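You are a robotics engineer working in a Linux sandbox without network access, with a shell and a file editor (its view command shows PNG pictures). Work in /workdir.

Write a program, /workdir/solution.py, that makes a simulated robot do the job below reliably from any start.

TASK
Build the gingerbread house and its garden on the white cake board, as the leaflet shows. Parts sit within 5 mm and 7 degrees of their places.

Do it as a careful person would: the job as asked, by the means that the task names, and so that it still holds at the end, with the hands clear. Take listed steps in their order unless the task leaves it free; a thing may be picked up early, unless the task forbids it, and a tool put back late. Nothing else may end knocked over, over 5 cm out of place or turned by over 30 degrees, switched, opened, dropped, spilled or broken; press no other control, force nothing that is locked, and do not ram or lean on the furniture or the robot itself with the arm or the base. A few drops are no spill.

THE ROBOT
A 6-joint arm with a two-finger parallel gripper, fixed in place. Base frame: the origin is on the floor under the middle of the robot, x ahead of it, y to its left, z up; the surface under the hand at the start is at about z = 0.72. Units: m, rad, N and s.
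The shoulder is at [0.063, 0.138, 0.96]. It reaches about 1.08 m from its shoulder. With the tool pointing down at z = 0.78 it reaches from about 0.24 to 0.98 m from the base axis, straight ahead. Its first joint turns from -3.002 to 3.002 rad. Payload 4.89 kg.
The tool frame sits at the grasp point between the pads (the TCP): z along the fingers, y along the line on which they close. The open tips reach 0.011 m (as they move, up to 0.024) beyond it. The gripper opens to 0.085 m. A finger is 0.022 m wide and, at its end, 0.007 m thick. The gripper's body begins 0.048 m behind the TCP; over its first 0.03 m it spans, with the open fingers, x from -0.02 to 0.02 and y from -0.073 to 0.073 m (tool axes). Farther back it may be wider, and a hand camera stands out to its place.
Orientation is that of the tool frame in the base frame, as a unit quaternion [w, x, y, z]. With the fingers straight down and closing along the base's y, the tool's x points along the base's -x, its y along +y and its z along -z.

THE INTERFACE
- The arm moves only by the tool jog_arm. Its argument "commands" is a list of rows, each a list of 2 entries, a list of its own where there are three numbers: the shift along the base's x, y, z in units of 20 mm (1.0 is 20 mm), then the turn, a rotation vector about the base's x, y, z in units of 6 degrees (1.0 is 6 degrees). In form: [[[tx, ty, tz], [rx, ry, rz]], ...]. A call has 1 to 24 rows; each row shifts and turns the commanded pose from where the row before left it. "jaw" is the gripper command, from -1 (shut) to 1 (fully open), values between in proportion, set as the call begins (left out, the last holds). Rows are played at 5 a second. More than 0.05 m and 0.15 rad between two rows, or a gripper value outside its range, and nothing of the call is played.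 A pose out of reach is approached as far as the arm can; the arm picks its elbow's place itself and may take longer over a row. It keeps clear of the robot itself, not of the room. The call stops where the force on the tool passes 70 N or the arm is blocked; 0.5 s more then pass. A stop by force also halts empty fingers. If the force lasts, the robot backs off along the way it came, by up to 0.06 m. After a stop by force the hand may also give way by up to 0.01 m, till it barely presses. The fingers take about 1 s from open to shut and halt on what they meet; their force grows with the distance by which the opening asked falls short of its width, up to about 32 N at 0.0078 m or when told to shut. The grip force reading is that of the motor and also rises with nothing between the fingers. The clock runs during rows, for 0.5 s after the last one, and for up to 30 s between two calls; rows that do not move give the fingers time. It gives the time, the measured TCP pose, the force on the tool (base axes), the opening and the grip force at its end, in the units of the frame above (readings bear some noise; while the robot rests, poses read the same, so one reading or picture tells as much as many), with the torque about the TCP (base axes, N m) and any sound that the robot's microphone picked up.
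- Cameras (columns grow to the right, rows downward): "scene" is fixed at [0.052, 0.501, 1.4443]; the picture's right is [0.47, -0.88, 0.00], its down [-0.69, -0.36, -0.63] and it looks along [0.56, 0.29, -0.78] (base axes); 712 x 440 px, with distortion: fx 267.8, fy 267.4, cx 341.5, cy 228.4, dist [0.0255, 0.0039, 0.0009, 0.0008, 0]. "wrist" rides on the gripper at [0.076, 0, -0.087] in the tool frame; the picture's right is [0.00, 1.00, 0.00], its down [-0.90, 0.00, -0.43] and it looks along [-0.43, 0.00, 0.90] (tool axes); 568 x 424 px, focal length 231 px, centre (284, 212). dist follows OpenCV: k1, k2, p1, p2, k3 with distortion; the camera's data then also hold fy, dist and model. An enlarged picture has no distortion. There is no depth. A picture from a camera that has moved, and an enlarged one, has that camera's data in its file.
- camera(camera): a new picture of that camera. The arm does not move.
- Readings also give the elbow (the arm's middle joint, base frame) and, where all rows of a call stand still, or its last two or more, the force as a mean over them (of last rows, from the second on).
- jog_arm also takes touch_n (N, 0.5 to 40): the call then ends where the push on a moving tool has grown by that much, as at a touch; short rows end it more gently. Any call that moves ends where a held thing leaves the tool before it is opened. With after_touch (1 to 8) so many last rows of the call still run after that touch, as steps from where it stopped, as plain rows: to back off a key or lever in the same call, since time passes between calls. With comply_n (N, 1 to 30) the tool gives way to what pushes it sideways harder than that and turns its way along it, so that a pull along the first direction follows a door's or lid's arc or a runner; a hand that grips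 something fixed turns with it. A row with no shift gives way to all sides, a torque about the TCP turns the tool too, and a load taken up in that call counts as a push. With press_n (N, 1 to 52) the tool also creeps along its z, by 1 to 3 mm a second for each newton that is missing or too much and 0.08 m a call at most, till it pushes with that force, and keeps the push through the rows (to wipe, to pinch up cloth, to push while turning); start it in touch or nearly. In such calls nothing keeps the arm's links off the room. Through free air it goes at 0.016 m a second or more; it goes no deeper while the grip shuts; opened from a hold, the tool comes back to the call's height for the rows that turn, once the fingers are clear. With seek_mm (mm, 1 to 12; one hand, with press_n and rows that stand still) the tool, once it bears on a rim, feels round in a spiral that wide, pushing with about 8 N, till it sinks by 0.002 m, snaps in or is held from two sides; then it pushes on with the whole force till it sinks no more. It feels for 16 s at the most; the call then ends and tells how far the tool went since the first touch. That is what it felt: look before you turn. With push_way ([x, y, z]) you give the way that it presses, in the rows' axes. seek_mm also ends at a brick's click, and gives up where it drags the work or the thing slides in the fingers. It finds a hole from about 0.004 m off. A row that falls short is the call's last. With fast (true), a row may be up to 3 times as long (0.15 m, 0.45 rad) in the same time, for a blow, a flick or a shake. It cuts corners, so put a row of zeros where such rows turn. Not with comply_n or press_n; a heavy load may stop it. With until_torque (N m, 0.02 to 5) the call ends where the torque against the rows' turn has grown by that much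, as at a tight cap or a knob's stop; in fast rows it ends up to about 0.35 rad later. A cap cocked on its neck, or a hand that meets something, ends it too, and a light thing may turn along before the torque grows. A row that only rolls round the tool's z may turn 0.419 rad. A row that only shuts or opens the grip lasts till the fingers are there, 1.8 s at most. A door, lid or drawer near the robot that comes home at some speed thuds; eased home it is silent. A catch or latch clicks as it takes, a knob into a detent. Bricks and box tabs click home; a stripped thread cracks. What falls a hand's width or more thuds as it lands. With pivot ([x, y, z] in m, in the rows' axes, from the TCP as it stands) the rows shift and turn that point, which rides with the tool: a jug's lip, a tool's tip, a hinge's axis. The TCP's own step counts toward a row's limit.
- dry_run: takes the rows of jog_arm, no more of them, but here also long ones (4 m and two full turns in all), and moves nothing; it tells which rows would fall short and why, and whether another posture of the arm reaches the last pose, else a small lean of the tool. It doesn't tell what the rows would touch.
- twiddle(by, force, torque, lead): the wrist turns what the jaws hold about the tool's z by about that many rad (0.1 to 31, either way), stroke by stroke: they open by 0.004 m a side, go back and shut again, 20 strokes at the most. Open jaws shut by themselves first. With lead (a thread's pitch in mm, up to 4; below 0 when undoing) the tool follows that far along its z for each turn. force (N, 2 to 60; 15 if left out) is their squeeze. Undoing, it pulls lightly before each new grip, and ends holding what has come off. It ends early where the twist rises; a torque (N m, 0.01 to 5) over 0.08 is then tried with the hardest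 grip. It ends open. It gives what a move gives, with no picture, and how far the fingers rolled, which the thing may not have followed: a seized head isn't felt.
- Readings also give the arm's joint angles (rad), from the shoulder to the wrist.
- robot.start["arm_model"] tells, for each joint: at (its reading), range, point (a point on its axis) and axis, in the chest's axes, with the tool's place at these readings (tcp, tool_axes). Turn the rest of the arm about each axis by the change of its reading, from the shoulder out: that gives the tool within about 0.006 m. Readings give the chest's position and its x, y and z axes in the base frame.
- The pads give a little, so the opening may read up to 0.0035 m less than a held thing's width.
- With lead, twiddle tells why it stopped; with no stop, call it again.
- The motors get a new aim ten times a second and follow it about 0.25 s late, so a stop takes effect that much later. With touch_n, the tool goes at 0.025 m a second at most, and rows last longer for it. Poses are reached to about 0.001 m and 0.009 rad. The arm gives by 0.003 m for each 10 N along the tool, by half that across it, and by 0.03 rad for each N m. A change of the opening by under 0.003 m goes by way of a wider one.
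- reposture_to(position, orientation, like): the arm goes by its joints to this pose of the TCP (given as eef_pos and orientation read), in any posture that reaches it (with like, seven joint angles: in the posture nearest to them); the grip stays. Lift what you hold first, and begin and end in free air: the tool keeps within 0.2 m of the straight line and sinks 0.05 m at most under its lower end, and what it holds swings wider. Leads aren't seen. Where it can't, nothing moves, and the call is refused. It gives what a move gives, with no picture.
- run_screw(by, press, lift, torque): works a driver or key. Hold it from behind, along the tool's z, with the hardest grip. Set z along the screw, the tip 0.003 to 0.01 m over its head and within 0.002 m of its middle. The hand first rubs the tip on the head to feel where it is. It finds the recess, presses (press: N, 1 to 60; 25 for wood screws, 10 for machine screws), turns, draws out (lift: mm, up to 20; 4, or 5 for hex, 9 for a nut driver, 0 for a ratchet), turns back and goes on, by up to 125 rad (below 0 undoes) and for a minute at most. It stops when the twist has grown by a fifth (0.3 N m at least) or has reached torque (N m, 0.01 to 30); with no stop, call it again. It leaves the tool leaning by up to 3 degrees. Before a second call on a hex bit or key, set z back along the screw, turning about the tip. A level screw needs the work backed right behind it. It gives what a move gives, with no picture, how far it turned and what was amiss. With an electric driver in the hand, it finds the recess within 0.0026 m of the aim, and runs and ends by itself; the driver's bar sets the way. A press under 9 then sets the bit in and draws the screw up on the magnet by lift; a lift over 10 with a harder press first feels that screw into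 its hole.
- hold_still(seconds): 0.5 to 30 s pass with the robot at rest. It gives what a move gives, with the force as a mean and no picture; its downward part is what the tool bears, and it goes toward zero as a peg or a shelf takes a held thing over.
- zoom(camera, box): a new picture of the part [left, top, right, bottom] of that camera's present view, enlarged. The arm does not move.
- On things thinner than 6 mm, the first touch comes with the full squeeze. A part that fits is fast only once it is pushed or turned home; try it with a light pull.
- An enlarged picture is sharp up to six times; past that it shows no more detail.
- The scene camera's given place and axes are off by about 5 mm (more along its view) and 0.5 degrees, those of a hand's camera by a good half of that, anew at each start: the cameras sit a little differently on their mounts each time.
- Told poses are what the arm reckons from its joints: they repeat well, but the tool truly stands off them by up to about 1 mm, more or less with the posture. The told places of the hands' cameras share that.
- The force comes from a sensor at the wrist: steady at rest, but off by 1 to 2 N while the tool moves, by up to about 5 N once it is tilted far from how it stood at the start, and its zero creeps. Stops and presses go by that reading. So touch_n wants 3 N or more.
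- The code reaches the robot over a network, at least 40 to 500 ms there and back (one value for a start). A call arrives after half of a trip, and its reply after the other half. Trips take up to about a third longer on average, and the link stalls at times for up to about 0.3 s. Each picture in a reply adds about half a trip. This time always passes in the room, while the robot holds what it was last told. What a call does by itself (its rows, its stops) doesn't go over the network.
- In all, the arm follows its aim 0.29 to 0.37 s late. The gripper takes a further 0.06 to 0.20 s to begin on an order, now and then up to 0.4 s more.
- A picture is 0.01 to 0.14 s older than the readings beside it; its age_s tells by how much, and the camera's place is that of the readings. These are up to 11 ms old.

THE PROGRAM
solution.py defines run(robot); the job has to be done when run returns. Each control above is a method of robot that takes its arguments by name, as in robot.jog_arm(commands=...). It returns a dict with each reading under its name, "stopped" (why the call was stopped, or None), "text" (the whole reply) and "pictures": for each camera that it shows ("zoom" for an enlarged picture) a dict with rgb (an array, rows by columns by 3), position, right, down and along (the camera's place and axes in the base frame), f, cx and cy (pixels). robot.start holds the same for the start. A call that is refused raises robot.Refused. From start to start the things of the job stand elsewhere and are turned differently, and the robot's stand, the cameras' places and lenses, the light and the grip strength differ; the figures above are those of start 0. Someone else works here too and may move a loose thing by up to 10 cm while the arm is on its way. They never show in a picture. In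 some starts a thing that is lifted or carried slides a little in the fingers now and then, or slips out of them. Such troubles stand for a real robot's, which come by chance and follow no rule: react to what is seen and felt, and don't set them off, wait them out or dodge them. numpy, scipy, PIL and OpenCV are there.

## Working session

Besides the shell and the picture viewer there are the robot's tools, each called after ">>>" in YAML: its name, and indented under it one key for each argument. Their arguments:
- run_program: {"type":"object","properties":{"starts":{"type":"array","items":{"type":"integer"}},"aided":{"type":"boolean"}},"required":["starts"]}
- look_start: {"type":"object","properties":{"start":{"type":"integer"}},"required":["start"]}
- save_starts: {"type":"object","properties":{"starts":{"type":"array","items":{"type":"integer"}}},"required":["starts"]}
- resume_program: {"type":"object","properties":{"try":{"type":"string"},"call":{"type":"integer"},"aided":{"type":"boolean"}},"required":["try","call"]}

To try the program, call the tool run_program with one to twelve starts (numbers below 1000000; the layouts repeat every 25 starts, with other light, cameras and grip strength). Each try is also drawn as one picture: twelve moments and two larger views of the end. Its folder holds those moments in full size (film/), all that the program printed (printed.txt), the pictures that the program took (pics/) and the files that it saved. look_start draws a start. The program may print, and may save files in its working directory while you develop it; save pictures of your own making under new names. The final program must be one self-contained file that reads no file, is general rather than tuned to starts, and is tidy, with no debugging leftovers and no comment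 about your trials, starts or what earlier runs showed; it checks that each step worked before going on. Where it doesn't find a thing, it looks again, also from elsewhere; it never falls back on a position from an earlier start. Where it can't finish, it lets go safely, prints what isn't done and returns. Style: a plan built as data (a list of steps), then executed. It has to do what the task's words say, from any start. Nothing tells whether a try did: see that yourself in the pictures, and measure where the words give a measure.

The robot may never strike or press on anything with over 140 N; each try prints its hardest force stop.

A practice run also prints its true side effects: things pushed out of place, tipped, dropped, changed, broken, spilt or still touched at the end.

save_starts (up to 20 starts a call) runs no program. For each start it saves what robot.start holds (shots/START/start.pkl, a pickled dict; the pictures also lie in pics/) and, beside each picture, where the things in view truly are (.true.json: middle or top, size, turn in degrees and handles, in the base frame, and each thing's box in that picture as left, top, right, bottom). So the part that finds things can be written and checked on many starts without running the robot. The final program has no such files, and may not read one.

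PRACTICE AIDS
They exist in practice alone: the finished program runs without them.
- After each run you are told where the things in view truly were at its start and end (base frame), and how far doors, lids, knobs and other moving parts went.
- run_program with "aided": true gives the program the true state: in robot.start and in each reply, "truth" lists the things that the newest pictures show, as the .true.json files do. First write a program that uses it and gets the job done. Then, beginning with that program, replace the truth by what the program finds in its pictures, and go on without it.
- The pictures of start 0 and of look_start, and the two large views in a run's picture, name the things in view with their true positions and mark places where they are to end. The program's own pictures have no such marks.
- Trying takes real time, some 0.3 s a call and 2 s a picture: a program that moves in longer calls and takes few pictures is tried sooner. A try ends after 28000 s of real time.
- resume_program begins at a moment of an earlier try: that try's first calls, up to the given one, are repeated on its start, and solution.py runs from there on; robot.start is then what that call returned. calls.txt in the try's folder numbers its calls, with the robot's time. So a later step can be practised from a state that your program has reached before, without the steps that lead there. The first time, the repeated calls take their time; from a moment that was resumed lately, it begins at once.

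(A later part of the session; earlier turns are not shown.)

```bash
cd /workdir; cat src/c_vision.py; cat dev/mk.sh; cat dev/spy.py | head -60
```

```text
# ---------------------------------------------------------------- pictures

# Where each material lies in the plane of log(red / green), log(blue / green), with the cake board at 0, 0.
TINTS = {
    "brown": [(0.27, -0.21), (0.62, -0.21), (1.15, -0.6), (1.0, -1.1), (0.66, -0.93)],
    "green": [(-0.1, -0.22), (-0.5, -0.1), (-1.4, -0.6), (-0.8, -1.4), (0.0, -0.8)],
    "red": [(0.72, 0.04), (2.6, 0.35), (2.6, -0.9), (1.2, -0.5), (0.72, -0.22)],
    "pink": [(0.56, 0.07), (1.6, 0.22), (1.6, 0.9), (0.5, 0.33)],
    "purple": [(0.05, 0.3), (0.38, 0.26), (0.64, 0.34), (0.8, 0.55), (1.3, 1.0), (0.5, 1.7)],
    "orange": [(0.43, -0.62), (0.64, -0.56), (1.3, -1.1), (1.3, -2.6), (0.55, -2.6)],
    "yellow": [(0.0, -0.7), (0.3, -0.75), (0.44, -0.95), (0.54, -2.6), (0.0, -2.6)],
    "mat": [(0.12, 0.14), (0.12, -0.05), (0.35, -0.19), (0.55, -0.15), (0.52, 0.2)],
}
GLOSSY = ("red", "pink", "purple", "orange", "yellow")
TINT_STEP, TINT_CELLS = 0.01, 600
COVERED, ALIKE = 1, 2       # bits of a mask: something is in front; something of the same colour is behind


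def tint_table(polygon):
    """How far inside the polygon each tint lies; below 0 outside."""
    inside = np.zeros((TINT_CELLS, TINT_CELLS), np.uint8)
    cv2.fillPoly(inside, [np.round(np.array(polygon) / TINT_STEP + TINT_CELLS / 2).astype(np.int32)], 1)
    depth = cv2.distanceTransform(inside, cv2.DIST_L2, 3) - cv2.distanceTransform(1 - inside, cv2.DIST_L2, 3)
    return depth * TINT_STEP


TINT_TABLES = {name: tint_table(polygon) for name, polygon in TINTS.items()}
GLARE_TABLES = {name: tint_table(cv2.convexHull(np.float32(TINTS[name] + [(0.1, 0.1), (-0.1, 0.1), (-0.1, -0.1)]))[:, 0])
                for name in GLOSSY}


def tint_of(rgb):
    logs = np.log(np.maximum(rgb, 0) + 3)
    return logs[..., [0, 2]] - logs[..., 1:2]


def softly(values, width):
    return 0.5 + 0.5 * np.tanh(values / width)


class Lens:
    """What has been learnt about the hand camera: its told mount on the tool, its true seat on that, its white."""

    def __init__(self):
        self.mount, self.seat, self.sightings = CAMERA, np.eye(4), 0
        self.white = np.array([-0.1, 0.1])

    def note_mount(self, mount):
        self.sightings += 1
        self.mount = nudged(self.mount, offset(self.mount, mount) / self.sightings)

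    def kinship(self, rgb, colour, tables=TINT_TABLES):
        """How far inside a material's range of tints each colour lies."""
        cells = np.clip((tint_of(rgb) - self.white) / TINT_STEP + TINT_CELLS / 2 + 0.5, 0, TINT_CELLS - 1).astype(int)
        return tables[colour][cells[..., 1], cells[..., 0]]

    def glare(self, rgb, colour):
        """How surely each colour is that of a sweet, more or less washed out by the light that it mirrors."""
        return softly(self.kinship(rgb, colour, GLARE_TABLES) + 0.05, 0.04)


class View:
    """One picture of the hand camera."""

    def __init__(self, picture, lens, opening):
        self.lens, self.f, self.centre = lens, picture["f"], np.array([picture["cx"], picture["cy"]])
        axes = np.column_stack([picture[name] for name in ("right", "down", "along")])
        self.told = frame(Rotation.from_matrix(axes).as_matrix(), picture["position"])
        self.rgb = picture["rgb"].astype(np.float32)
        self.size = np.array(self.rgb.shape[1::-1])
        self.hand = self.hand_mask(opening)

    @property
    def pose(self):
        return self.told @ self.lens.seat

    @property
    def tool(self):
        return self.told @ inverse(self.lens.mount)

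    def pixels(self, seen):
        return self.centre + self.f * seen[..., :2] / np.maximum(seen[..., 2:], 5 * MM)

    def project(self, points):
        return self.pixels(carry(inverse(self.pose), points))

    def scale(self, point):
        """Pixels to the metre at that point."""
        return self.f / max(carry(inverse(self.pose), point)[2], 0.02)

    def rays(self, pixels):
        return np.concatenate([(pixels - self.centre) / self.f, np.ones(np.shape(pixels)[:-1] + (1,))], -1) @ self.pose[:3, :3].T

    def on_plane(self, pixels, z):
        rays, eye = self.rays(pixels), self.pose[:3, 3]
        return eye + rays * (z - eye[2]) / np.minimum(rays[..., 2:], -0.02)

    def blank(self):
        return np.zeros(self.rgb.shape[:2], np.uint8)

    def hand_mask(self, opening):
        mask = self.blank()
        balls = gripper_balls(opening)
        seen = carry(inverse(self.lens.mount @ self.lens.seat), balls[:, :3])
        angles = np.arange(8) * np.pi / 4
        for middle, radius in zip(seen, balls[:, 3] * 1.15 + 0.7 * MM):
            if middle[2] > radius + 10 * MM:
                side = unit(np.cross(middle, [0, 1, 0]))
                ring = np.outer(np.cos(angles), side) + np.outer(np.sin(angles), unit(np.cross(middle, side)))
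                cv2.fillConvexPoly(mask, np.clip(self.pixels(middle + radius * ring), -4000, 4000).astype(np.int32), 1)
        return mask

    def read(self, image, pixels, outside=0):
        """The image's values at a grid of pixel places."""
        places = (pixels - 0.5).astype(np.float32)
        return cv2.remap(image, places[..., 0], places[..., 1], cv2.INTER_LINEAR, borderValue=outside)

    def at(self, mask, pixels, outside=1):
        inside = ((pixels >= 0) & (pixels < self.size)).all(-1)
        cells = np.clip(pixels, 0, self.size - 1).astype(int)
        return np.where(inside, mask[cells[..., 1], cells[..., 0]], outside)

    def holds(self, point):
        return carry(inverse(self.pose), point)[2] > 0.03 and self.at(self.blank(), self.project(point)) == 0

    def shows(self, colour, scale):
        """How surely each pixel has that colour, bridging lines of icing. Pale, white and dark are matters of degree."""
        smooth = cv2.GaussianBlur(self.rgb, (0, 0), max(0.7, 0.4 * MM * scale))
        if colour == "pale":
            return np.clip(1 + (tint_of(smooth)[..., 1] - self.lens.white[1]) / 0.8, 0, 1).astype(np.float32)
        if colour == "white":
            light = np.log(smooth[..., 1] + smooth[..., 2] + 10)
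            return 0.5 + 0.6 * (light - np.median(light[self.hand == 0]))
        bridge = np.ones((2 * int((7 if colour == "dark" else 2.5) * MM * scale) + 3,) * 2, np.uint8)
        if colour == "dark":
            light = np.log(smooth.mean(2) + 5)
            return np.clip(cv2.morphologyEx(light, cv2.MORPH_BLACKHAT, bridge) / 0.5, 0, 1)
        likeness = softly(self.lens.kinship(smooth, colour), 0.055).astype(np.float32)
        if colour == "brown":
            likeness *= np.clip((tint_of(smooth)[..., 0] - self.lens.white[0]) / 0.55, 0, 1.1) ** 1.5
        return cv2.morphologyEx(likeness, cv2.MORPH_CLOSE, bridge) if colour in ("brown", "green") else likeness

    def silhouette(self, solids, pose, mask=None):
        mask = self.blank() if mask is None else mask
        local = inverse(self.pose) @ pose
        for solid in solids:
            seen = carry(local, solid.points)
            if seen[:, 2].min() > 10 * MM:
                solid.paint(mask, self.pixels(seen), inverse(local)[:3, 3])
        return mask


# ---------------------------------------------------------------- fitting shapes to pictures

@dataclass
class Marks:
    """Points of a shape's outline, and where a picture has that outline."""
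    view: View
    points: np.ndarray
    normals: np.ndarray
    found: np.ndarray
    weights: np.ndarray

    def errors(self, pose):
        return ((self.view.project(carry(pose, self.points)) - self.found) * self.normals).sum(1)


def spread(view, pose, starts, ends, gap=5.0):
    """Points along edges, a few pixels apart, with their pixels and the edges' normals in the picture."""
    run = view.project(carry(pose, ends)) - view.project(carry(pose, starts))
    length = np.minimum(np.linalg.norm(run, axis=1), 2000)
    counts = np.where(length > 0.7, np.maximum(length // gap, 1), 0).astype(int)
    edge = np.repeat(np.arange(len(counts)), counts)
    share = (np.arange(len(edge)) - (np.cumsum(counts) - counts)[edge] + 0.5) / counts[edge]
    points = starts[edge] + share[:, None] * (ends - starts)[edge]
    return points, view.project(carry(pose, points)), unit(run[edge][:, ::-1] * [-1, 1])


def find_edges(view, points, pixels, normals, reach, judge):
    """Along each normal, the sharpest step that judge(inside, outside) takes for the one sought."""
    if not len(points):
        return Marks(view, points, normals, pixels, np.zeros(0))
    side = 5
    steps = 0.5 * np.arange(-int(2 * reach) - 2 * side, int(2 * reach) + 2 * side + 1)
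    places = pixels[:, None] + normals[:, None] * steps[None, :, None]
    across = normals[:, None, ::-1] * [-1, 1]
    profile = sum(view.read(view.rgb, places + k * across) for k in (-1.0, 0.0, 1.0)) / 3
    smooth = gaussian_filter1d(profile, 1.6, axis=1)
    trust = judge(smooth[:, :-2 * side], smooth[:, 2 * side:])
    slope = np.linalg.norm(gaussian_filter1d(profile, 1.6, axis=1, order=1), axis=2)[:, side:-side]
    steps = steps[side:-side]
    peaks = (slope >= np.roll(slope, 1, 1)) & (slope > np.roll(slope, -1, 1)) & (abs(steps) <= reach)
    contrast = slope / (smooth[:, side:-side].mean(2) + 10)
    score = peaks * trust * np.sqrt(contrast) * (1 - 0.5 * (steps / (reach + side)) ** 2)
    row, best = np.arange(len(points)), np.clip(score.argmax(1), 1, len(steps) - 2)
    before, top, after = slope[row, best - 1], slope[row, best], slope[row, best + 1]
    place = steps[best] + 0.25 * np.clip((before - after) / np.minimum(before - 2 * top + after, -1e-6), -1, 1)
    weights = (score[row, best] > 0) * trust[row, best] * np.clip(contrast[row, best] / 0.015, 0, 1)
    return Marks(view, points, normals, pixels + normals * place[:, None], weights * (weights > 0.15))


def colour_judge(lens, colour):
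    """A measure of whether an edge has that colour inside and another outside."""
    def judge(inside, outside):
        if colour == "white":
            greyer = np.linalg.norm(tint_of(outside) - lens.white, axis=-1) - np.linalg.norm(tint_of(inside) - lens.white, axis=-1)
            return np.maximum(np.clip(greyer / 0.12, 0, 1), darker_inside(outside, inside))
        within, without = lens.kinship(inside, colour), lens.kinship(outside, colour)
        apart = (np.minimum(within, 0.07) - without) / 0.1
        if colour == "brown":
            apart = np.maximum(apart, (tint_of(inside) - tint_of(outside))[..., 0] / 0.15 - 0.3)
        trust = np.clip(apart, 0, 1) * softly(within + 0.08, 0.04)
        if colour in GLOSSY:
            trust = np.maximum(trust, 0.45 * any_step(inside, outside) * softly(-without, 0.04) * lens.glare(inside, colour))
        return trust
    return judge


def darker_inside(inside, outside):
    return np.clip((np.log((outside.mean(-1) + 5) / (inside.mean(-1) + 5)) - 0.03) / 0.1, 0, 1)


def any_step(inside, outside):
    tinted = np.clip(np.linalg.norm(tint_of(inside) - tint_of(outside), axis=-1) / 0.15 - 0.2, 0, 1)
    return np.maximum(tinted, np.maximum(darker_inside(inside, outside), darker_inside(outside, inside)))


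def nearer(trimming, body, eye):
    """Whether an eye is on the trimming's side of the body."""
    return (eye - trimming.points.mean(0))[2] * (trimming.points.mean(0) - body.points.mean(0))[2] > 0


def unhidden(view, hidden, pixels, normals):
    margin = ((pixels > 4) & (pixels < view.size - 4)).all(1)
    return margin & ~np.any([view.at(hidden, pixels + k * normals) for k in (-3, 0, 3)], 0)


def outline_marks(view, solids, pose, reach, hidden, floor=-np.inf):
    """Marks on the outlines of solids (a body and its trimmings), but for what is hidden or lower than floor."""
    eye, marks = carry(inverse(pose), view.pose[:3, 3]), []
    whole, trimmings = view.silhouette(solids, pose), view.silhouette(solids[1:], pose)
    for solid in (solid for solid in solids if solid.colour):
        points, pixels, normals = spread(view, pose, *solid.rim(eye))
        keep, judge = carry(pose, points)[:, 2] > floor, colour_judge(view.lens, solid.colour)
        free = view.at(whole, pixels + 2 * normals) == 0
        if solid is solids[0]:
            keep &= unhidden(view, hidden, pixels, normals) & free & (view.at(trimmings, pixels - 2 * normals) == 0)
        else:
            keep &= unhidden(view, hidden & COVERED, pixels, normals) & (free | nearer(solid, solids[0], eye))
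            judge = any_step if solid.colour == "white" else judge
        marks.append(find_edges(view, points[keep], pixels[keep], normals[keep], reach, judge))
    return marks


def rim_marks(view, pose, reach, hidden, rims, judge):
    rims = [np.c_[rim, np.zeros(len(rim))] * MM for rim in rims]
    points, pixels, normals = spread(view, pose, np.vstack(rims), np.vstack([np.roll(rim, -1, 0) for rim in rims]))
    keep = unhidden(view, hidden, pixels, normals)
    return find_edges(view, points[keep], pixels[keep], normals[keep], reach, judge)


def board_marks(view, pose, reach, hidden, edge=False):
    """Marks on the rims of the cake board's slots, holes and wells; if asked, lighter ones on its edge too."""
    marks = [rim_marks(view, pose, reach, hidden, SLOTS + HOLES + WELLS, darker_inside)]
    if edge:
        marks.append(rim_marks(view, pose, reach, hidden, [BOARD_EDGE], lambda *sides: 0.4 * darker_inside(*sides[::-1])))
    return marks


@dataclass
class Fit:
    pose: np.ndarray
    sought: int         # outline points that should show
    count: int          # those found in place
    fill: float = 0.0   # how much of the body shows in the right colour

    @property
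    def share(self):
        return self.count / max(self.sought, 1)

    @property
    def merit(self):
        return self.share * self.fill * self.count / (self.count + 4)

    def good(self, share=0.5, count=15):
        return self.share >= share and self.count >= count


def fit(pose, views, marker, slack, reaches, about):
    """Moves a pose till the marks of marker(view, pose, reach in pixels) lie on its outline.

    slack says how far it is likely to be off, in shifts and turns in the axes of about; reaches (m) narrow the search.
    """
    start, step, weight = pose, np.zeros(6), 1 / np.asarray(slack, float) ** 2
    axes, marks = about[:3, :3], []
    scales = {view: view.scale(about[:3, 3]) for view in views}
    for reach in reaches:
        marks = [m for view in views for m in marker(view, pose, float(np.clip(reach * scales[view], 2, 45)))]
        for _ in range(4):
            normal, pull = np.diag(weight), -weight * step
            for m in marks:
                camera, world = m.view.pose, carry(pose, m.points)
                seen = carry(inverse(camera), world)
                slope = np.c_[m.normals, -(m.normals * seen[:, :2]).sum(1) / seen[:, 2]] * m.view.f / seen[:, 2:]
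                slope = slope @ camera[:3, :3].T
                rows = np.c_[slope @ axes, np.cross(world - carry(about, step[:3]), slope) @ axes]
                errors, width = m.errors(pose), max(0.7, reach * scales[m.view] / 3)
                trust = m.weights / (1 + (errors / width) ** 2) ** 2 / (4 + width ** 2)
                normal = normal + rows.T @ (rows * trust[:, None])
                pull = pull - rows.T @ (errors * trust)
            step = step + np.linalg.solve(normal, pull)
            pose = nudged(about, step) @ inverse(about) @ start
    close = [(m.weights > 0) & (abs(m.errors(pose)) < max(1.2, 0.45 * MM * scales[m.view])) for m in marks]
    close = np.concatenate(close + [np.zeros(0, bool)])
    return Fit(pose, len(close), int(close.sum()))


def slack_of(shifts, turns):
    """Six slacks from millimetres and degrees."""
    return np.r_[np.broadcast_to(shifts, 3) * MM, np.broadcast_to(turns, 3) * DEG]


def fit_shape(shape, pose, views, slack, reaches, hidden=None, floor=-np.inf, about=None):
    def marker(view, trial, reach):
        return outline_marks(view, shape.solids, trial, reach, hidden[view] if hidden else view.hand, floor)
    about = frame(origin=carry(pose, shape.middle)) if about is None else about
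    return fit(pose, views, marker, slack, np.array(reaches) * MM, about)


def fit_board(pose, views, slack, reaches, hidden=None, edge=False):
    def marker(view, trial, reach):
        return board_marks(view, trial, reach, hidden[view] if hidden else view.hand, edge)
    return fit(pose, views, marker, slack, np.array(reaches) * MM, pose)
#!/bin/bash
# mk.sh exp.py : solution.py = src + experiment
cd /workdir; cat src/*.py "$@" > solution.py; python3 -c "import ast;ast.parse(open('/workdir/solution.py').read())"


# ================================================================ SPY (development only)
import pickle, time, traceback, warnings
warnings.filterwarnings('ignore',message='Gimbal')
T0=time.time()
class Abort(Exception): pass
LOG=open('log.txt','w'); EVENTS=[]; STATE=dict(pic=0,calls=0,b=None)
def log(*a):
    print(*a,file=LOG); LOG.flush()
def r3(v,k=1e3,n=1): return (np.asarray(v)*k).round(n).tolist()
def shw(T): return r3(T[:3,3]), np.degrees(Rotation.from_matrix(T[:3,:3]).as_euler('xyz')).round(1).tolist()
def dif(a,b,at=(0,0,0)):
    return r3(carry(b,at)-carry(a,at),1e3,2), np.degrees(step_between(a,b)[3:]).round(1).tolist()
def wrap(owner,name):
    def deco(f):
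        old=getattr(owner,name) if isinstance(owner,type) else owner[name]
        def new(*a,**k): return f(old,*a,**k)
        if isinstance(owner,type): setattr(owner,name,new)
        else: owner[name]=new
        return new
    return deco
def snapshot(b):
    sc=b.scene; ld=getattr(b,'load',None)
    return dict(things=[(t.shape.name,t.pose.copy(),t.state) for t in list(sc.furniture.values())+sc.parts],wall=sc.wall,top=sc.top,
                seat=b.arm.lens.seat,mount=b.arm.lens.mount,white=b.arm.lens.white,calls=STATE['calls'],pic=STATE['pic'],aim=b.arm.aim,
                load=ld and (ld.shape.name,PINCHES[ld.shape].index(ld.pinch),ld.pose,ld.source))
def event(kind,**k):
    EVENTS.append(dict(kind=kind,**snapshot(STATE['b']),**k))
def dump(): pickle.dump(EVENTS,open('events.pkl','wb'))
@wrap(Surveyor,'__init__')
def _(old,self,robot):
    STATE['b']=self; old(self,robot)
@wrap(Arm,'note')
def _(old,self,reply):
    old(self,reply)
    if reply is not self.robot.start: STATE['calls']+=1
    if STATE['calls']>1300 or time.time()-T0>6000: raise Abort('cap')
    for l in reply['text'].split('\n'):
        if 'heard' in l: log('      !!',l)
@wrap(Arm,'follow')
def _(old,self,poses,**o):
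    r=old(self,poses,**o)
    if r and 'as much as was asked' not in r or r and o.get('touch_n')==5 or ('jaw' in o and o['jaw'] not in (1,-1) and self.squeeze>1): log('      c%d t%.0f follow'%(STATE['calls'],self.reply['clock']),len(poses),{k:(round((v+1)*42.5,1) if k=='jaw' else v) for k,v in o.items()},'z %.1f'%(self.pose[2,3]*1e3),'F',self.force.round(1).tolist(),'open %.1f sq %.1f'%(self.opening*1e3,self.squeeze),(r or '')[:90])
    return r
@wrap(Arm,'picture')
def _(old,self,*a,**k):
    v=old(self,*a,**k); STATE['pic']+=1; STATE['calls']+=1; v.index=STATE['pic']; v.call=STATE['calls']; v.opening=self.opening
    return v
def vinfo(views): return [(v.call,v.opening) for v in views]
@wrap(Surveyor,'survey')
def _(old,self):
    t=time.process_time()
    try: old(self)
    finally:
        sc=self.scene; log('SURVEY done c%d t%.0f cpu %.0f'%(STATE['calls'],self.arm.reply['clock'],time.process_time()-t),'seat',r3(offset(np.eye(4),self.arm.lens.seat)),'white',self.arm.lens.white.round(2),'missing',[s.name for s in KIT if sc.missing(s)],'wall',sc.wall is not None and shw(sc.wall))
        for t in list(sc.furniture.values())+sc.parts: log('    ',t.shape.name,r3(t.middle),shw(t.pose)[1])
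        event('survey'); dump()
@wrap(Surveyor,'search_round')
def _(old,self,point,radius):
```

```bash
cd /workdir; cp -r src old/src_033; awk 'length>120 {print FILENAME":"FNR": "$0}' src/*.py; cat dev/sub.py
```

```text
src/b_parts.py:28:     return np.array([(x + along, y, 0) for length, x, y in grooves for along in np.arange(15 - length / 2, length / 2 - 14, gap)]) * MM
src/b_parts.py:47:         self.clouds = [solid.cloud(3 * MM if np.ptp(solid.points, axis=0).max() < 0.25 else 0.03) for solid in self.solids]
src/b_parts.py:79: KIT = {GABLE: 2, WALL: 2, ROOF: 2, CHIMNEY: 1, LOLLIPOP: 2, FOOT: 2, TIP: 2, FENCE: 2, **dict.fromkeys(GUMDROPS.values(), 1)}
src/b_robot.py:77:     elbow = np.arccos(np.clip((far ** 2 + high ** 2 - UPPER_ARM ** 2 - FOREARM ** 2) / (2 * UPPER_ARM * FOREARM), -1, 1))
src/c_vision.py:30: GLARE_TABLES = {name: tint_table(cv2.convexHull(np.float32(TINTS[name] + [(0.1, 0.1), (-0.1, 0.1), (-0.1, -0.1)]))[:, 0])
src/c_vision.py:94:         return np.concatenate([(pixels - self.centre) / self.f, np.ones(np.shape(pixels)[:-1] + (1,))], -1) @ self.pose[:3, :3].T
src/c_vision.py:129:         """How surely each pixel has that colour, bridging lines of icing. Pale, white and dark are matters of degree."""
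src/c_vision.py:208:             greyer = np.linalg.norm(tint_of(outside) - lens.white, axis=-1) - np.linalg.norm(tint_of(inside) - lens.white, axis=-1)
src/c_vision.py:216:             trust = np.maximum(trust, 0.45 * any_step(inside, outside) * softly(-without, 0.04) * lens.glare(inside, colour))
src/c_vision.py:268:         marks.append(rim_marks(view, pose, reach, hidden, [BOARD_EDGE], lambda *sides: 0.4 * darker_inside(*sides[::-1])))
src/d_arm.py:30:         over = max(np.linalg.norm(steps[:, :3], axis=1).max() / stride, np.linalg.norm(steps[:, 3:], axis=1).max() / twist)
src/d_arm.py:72:         """At rest in free air: takes up a part of what lies between the aim and the measured pose; all, if it is much."""
src/d_arm.py:93:             picture = self.robot.zoom(camera="wrist", box=np.r_[middle - half, middle + half].tolist())["pictures"]["zoom"]
src/e_scene.py:75:         self.parts = [part for part in self.parts if part.state != "loose" or (part.gaps_to(thing) < 4 * MM).mean() < 0.5]
src/e_scene.py:143:         return (self.gaps(rays.reshape(-1, 3), 0.01) < 2.5 * MM).reshape(rays.shape[:2]).any(1).sum() / max(len(points), 1)
src/f_find.py:30:                 total += cv2.warpPerspective(image, lens @ plane, self.size, flags=cv2.INTER_LINEAR | cv2.WARP_INVERSE_MAP)
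src/f_find.py:60:         return [(best[j, i], self.corner @ shift(*self.step * np.array([i, j, self.floors[j, i]])) @ turn(0, 0, best_yaw[j, i]))
src/f_find.py:95:     """Sets the camera's seat so that all views agree on the board; returns its pose. sightings: view -> board's pose."""
src/f_find.py:178:     score, pose = field.scan(beyond, beyond * (-1, 1, 1), np.arange(-6, 7) * DEG, 1, (ahead[..., 0] > 0.15) & (abs(ahead[..., 1]) < 0.005))[0]
src/f_find.py:190:     box = np.stack(np.meshgrid(*[np.arange(a - 0.016, b + 0.017, 3 * MM) for a, b in zip(body.min(0), body.max(0))]), -1)
src/f_find.py:195:     return shape.solids[solid].colour, scattered(body, count), scattered(box[abreast & (abs(outside - 6 * MM) < 2 * MM)], count)
src/f_find.py:213:         ridge = np.minimum(*[(view.read(logs, pixels) - view.read(logs, pixels + k * aside))[..., 1:].mean(-1) for k in (-1, 1)])
src/f_find.py:214:         shown = (view.at(hidden[view], pixels) == 0) & (np.linalg.norm(pixels - view.project(ball), axis=-1) > 14 * width)
src/f_find.py:273:         return [pivoted(pose, HOLE_DEEP / 2 * MM * UP, turn(*4.5 * DEG * level(way * DEG))) for way in range(0, 360, 60)]
src/f_find.py:280: SLIDES = np.stack(np.meshgrid(np.arange(-3, 3.1, 0.3) * MM, np.arange(-6, 19, 0.3) * MM, np.arange(-12, 12.1, 0.3) * DEG), -1)
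src/f_find.py:305:     begins, ends = (steps * (0.3 + 0.7 * np.roll(kin, -inward)) * (1 - 0.6 * np.roll(kin, inward)) for inward in (5, -5))
src/f_find.py:316:     begins, ends, crease, foreign = edge_steps(view, thing.shape.colour, pixels, view.scale(thing.middle), hidden & ~view.hand)
src/f_find.py:362:         return max(fits, key=lambda found: 2 * found.count - found.sought + 25 * stick_ends(view, found.pose) + 3 * (found is fits[0]))
src/f_find.py:364:     sagged = [fitted((0.3, 0.6, 2), (play, 4, play), (3, 1.5, 0.4), shift(*-sag * MM * about[2, :3])) for sag in range(3, 18, 2)]
src/f_find.py:377:         yaws = np.arange(0, period, (7.5 if shape.radius > 0.03 else 15) * DEG) if period and shape is not LOLLIPOP else [0]
src/f_find.py:382:             peaks += field.scan(inside, outside, [heading(local[:3, 0])], count, grooves.query(field.places[..., :2])[0] < 5 * MM, apart)
src/g_look.py:29:         for aside, steeper, farther in product((0, 20, -20, 45, -45, 75, -75, 110, -110), (0, -12, 12, 24), (1, 1.2, 1.5)):
src/g_look.py:59:         facing += np.clip(wrapped(heading(eye + along * (TABLE_TOP - eye[2]) / along[2] - AXIS) - facing), -30 * DEG, 30 * DEG)
src/g_look.py:97:         """A fit of the cake board near where it was; the slots' floors can mislead it, so other starts are tried too."""
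src/g_look.py:132:         views = self.looks(*[(carry(table, (x, y, 0.02)), 0.2, 0.43, ahead + aside * DEG, dip * DEG) for x, y, aside, dip in stations])
src/g_look.py:138:         table = carry(scene.table, [(x, y, 0) for y in (-0.12, 0.06, 0.24) for x in (0.48, 0.3, 0.12, -0.06, -0.24, -0.42)])
src/g_look.py:151:         views = self.looks(*[(point, radius, 0.16 + 1.2 * radius, ahead + aside * DEG, 55 * DEG) for aside in (30, -30)])
src/h_grasp.py:11:     shut: float             # the opening asked for: a light grip, as biscuits snap, but one that the fingers are sure of
src/h_grasp.py:37:     return Pinch([(0, y, height) for y in (0.5, 2)], ACROSS_X, width, width - 1.6, min(width + 11, 85), play=2, edgewise=True)
src/h_grasp.py:51:     **{shape: [Pinch([(0, 0, z) for z in range(7, 13)], ALL_ROUND, 17.6, 15, 28, play=2)] for shape in GUMDROPS.values()},
src/h_grasp.py:78:     gaps = np.min([obstacles.gaps(carry(pose, tips).reshape(-1, 3), 0.01).reshape(len(tips), -1).min(1) for pose in poses], 0)
src/h_grasp.py:116:     return (lean / (45 * DEG)) ** 2 + 8 * max(lean - 48 * DEG, 0) + 3 * np.maximum(0.35 - margin, 0).sum() + 0.04 * abs(joints[5])
src/h_grasp.py:210:                 gap = min(self.obstacles.tree.query(carry(mat, points + (x, y, 0)), distance_upper_bound=0.06)[0].min(), 0.06)
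src/i_hand.py:114:             way = line(moved(tool, by / 2), moved(tool, by), 3 * MM) + line(moved(tool, by), moved(tool, by + HOVER * UP), 3 * MM)
src/i_hand.py:115:             return min(9 * MM, *(obstacles.room(step, self.arm.opening, carry(self.load.pose, self.load.shape.cloud)) for step in way))
src/i_hand.py:191:                 spots = spots[:4] if height < socket - 3 * MM else spots        # half in: it is tilted, and touches tilt it more
src/j_job.py:142:         found, view = self.sight(thing, slack_of((1, 0.8, 1), (0.7, 1.5, 0.7)) if thing.standing else slack_of(2, 3), 0.6)
src/j_job.py:158:         views = self.looks(*[(middle, 0.18, 0.36, heading(middle - AXIS) + aside * DEG, 55 * DEG) for aside in (40, -40)])
src/j_job.py:160:             if step.name in self.done and not any(step.name in other.needs for other in PLAN if other.name in self.done):
def sub(p,a,b,n=1):
    s=open('/workdir/src/'+p).read(); assert s.count(a)>=1,(p,a); open('/workdir/src/'+p,'w').write(s.replace(a,b) if n==0 else s.replace(a,b,n))
def between(p,a,b,new):
    s=open('/workdir/src/'+p).read(); i=s.index(a); j=s.index(b,i) if b else len(s); open('/workdir/src/'+p,'w').write(s[:i]+new+s[j:])
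```

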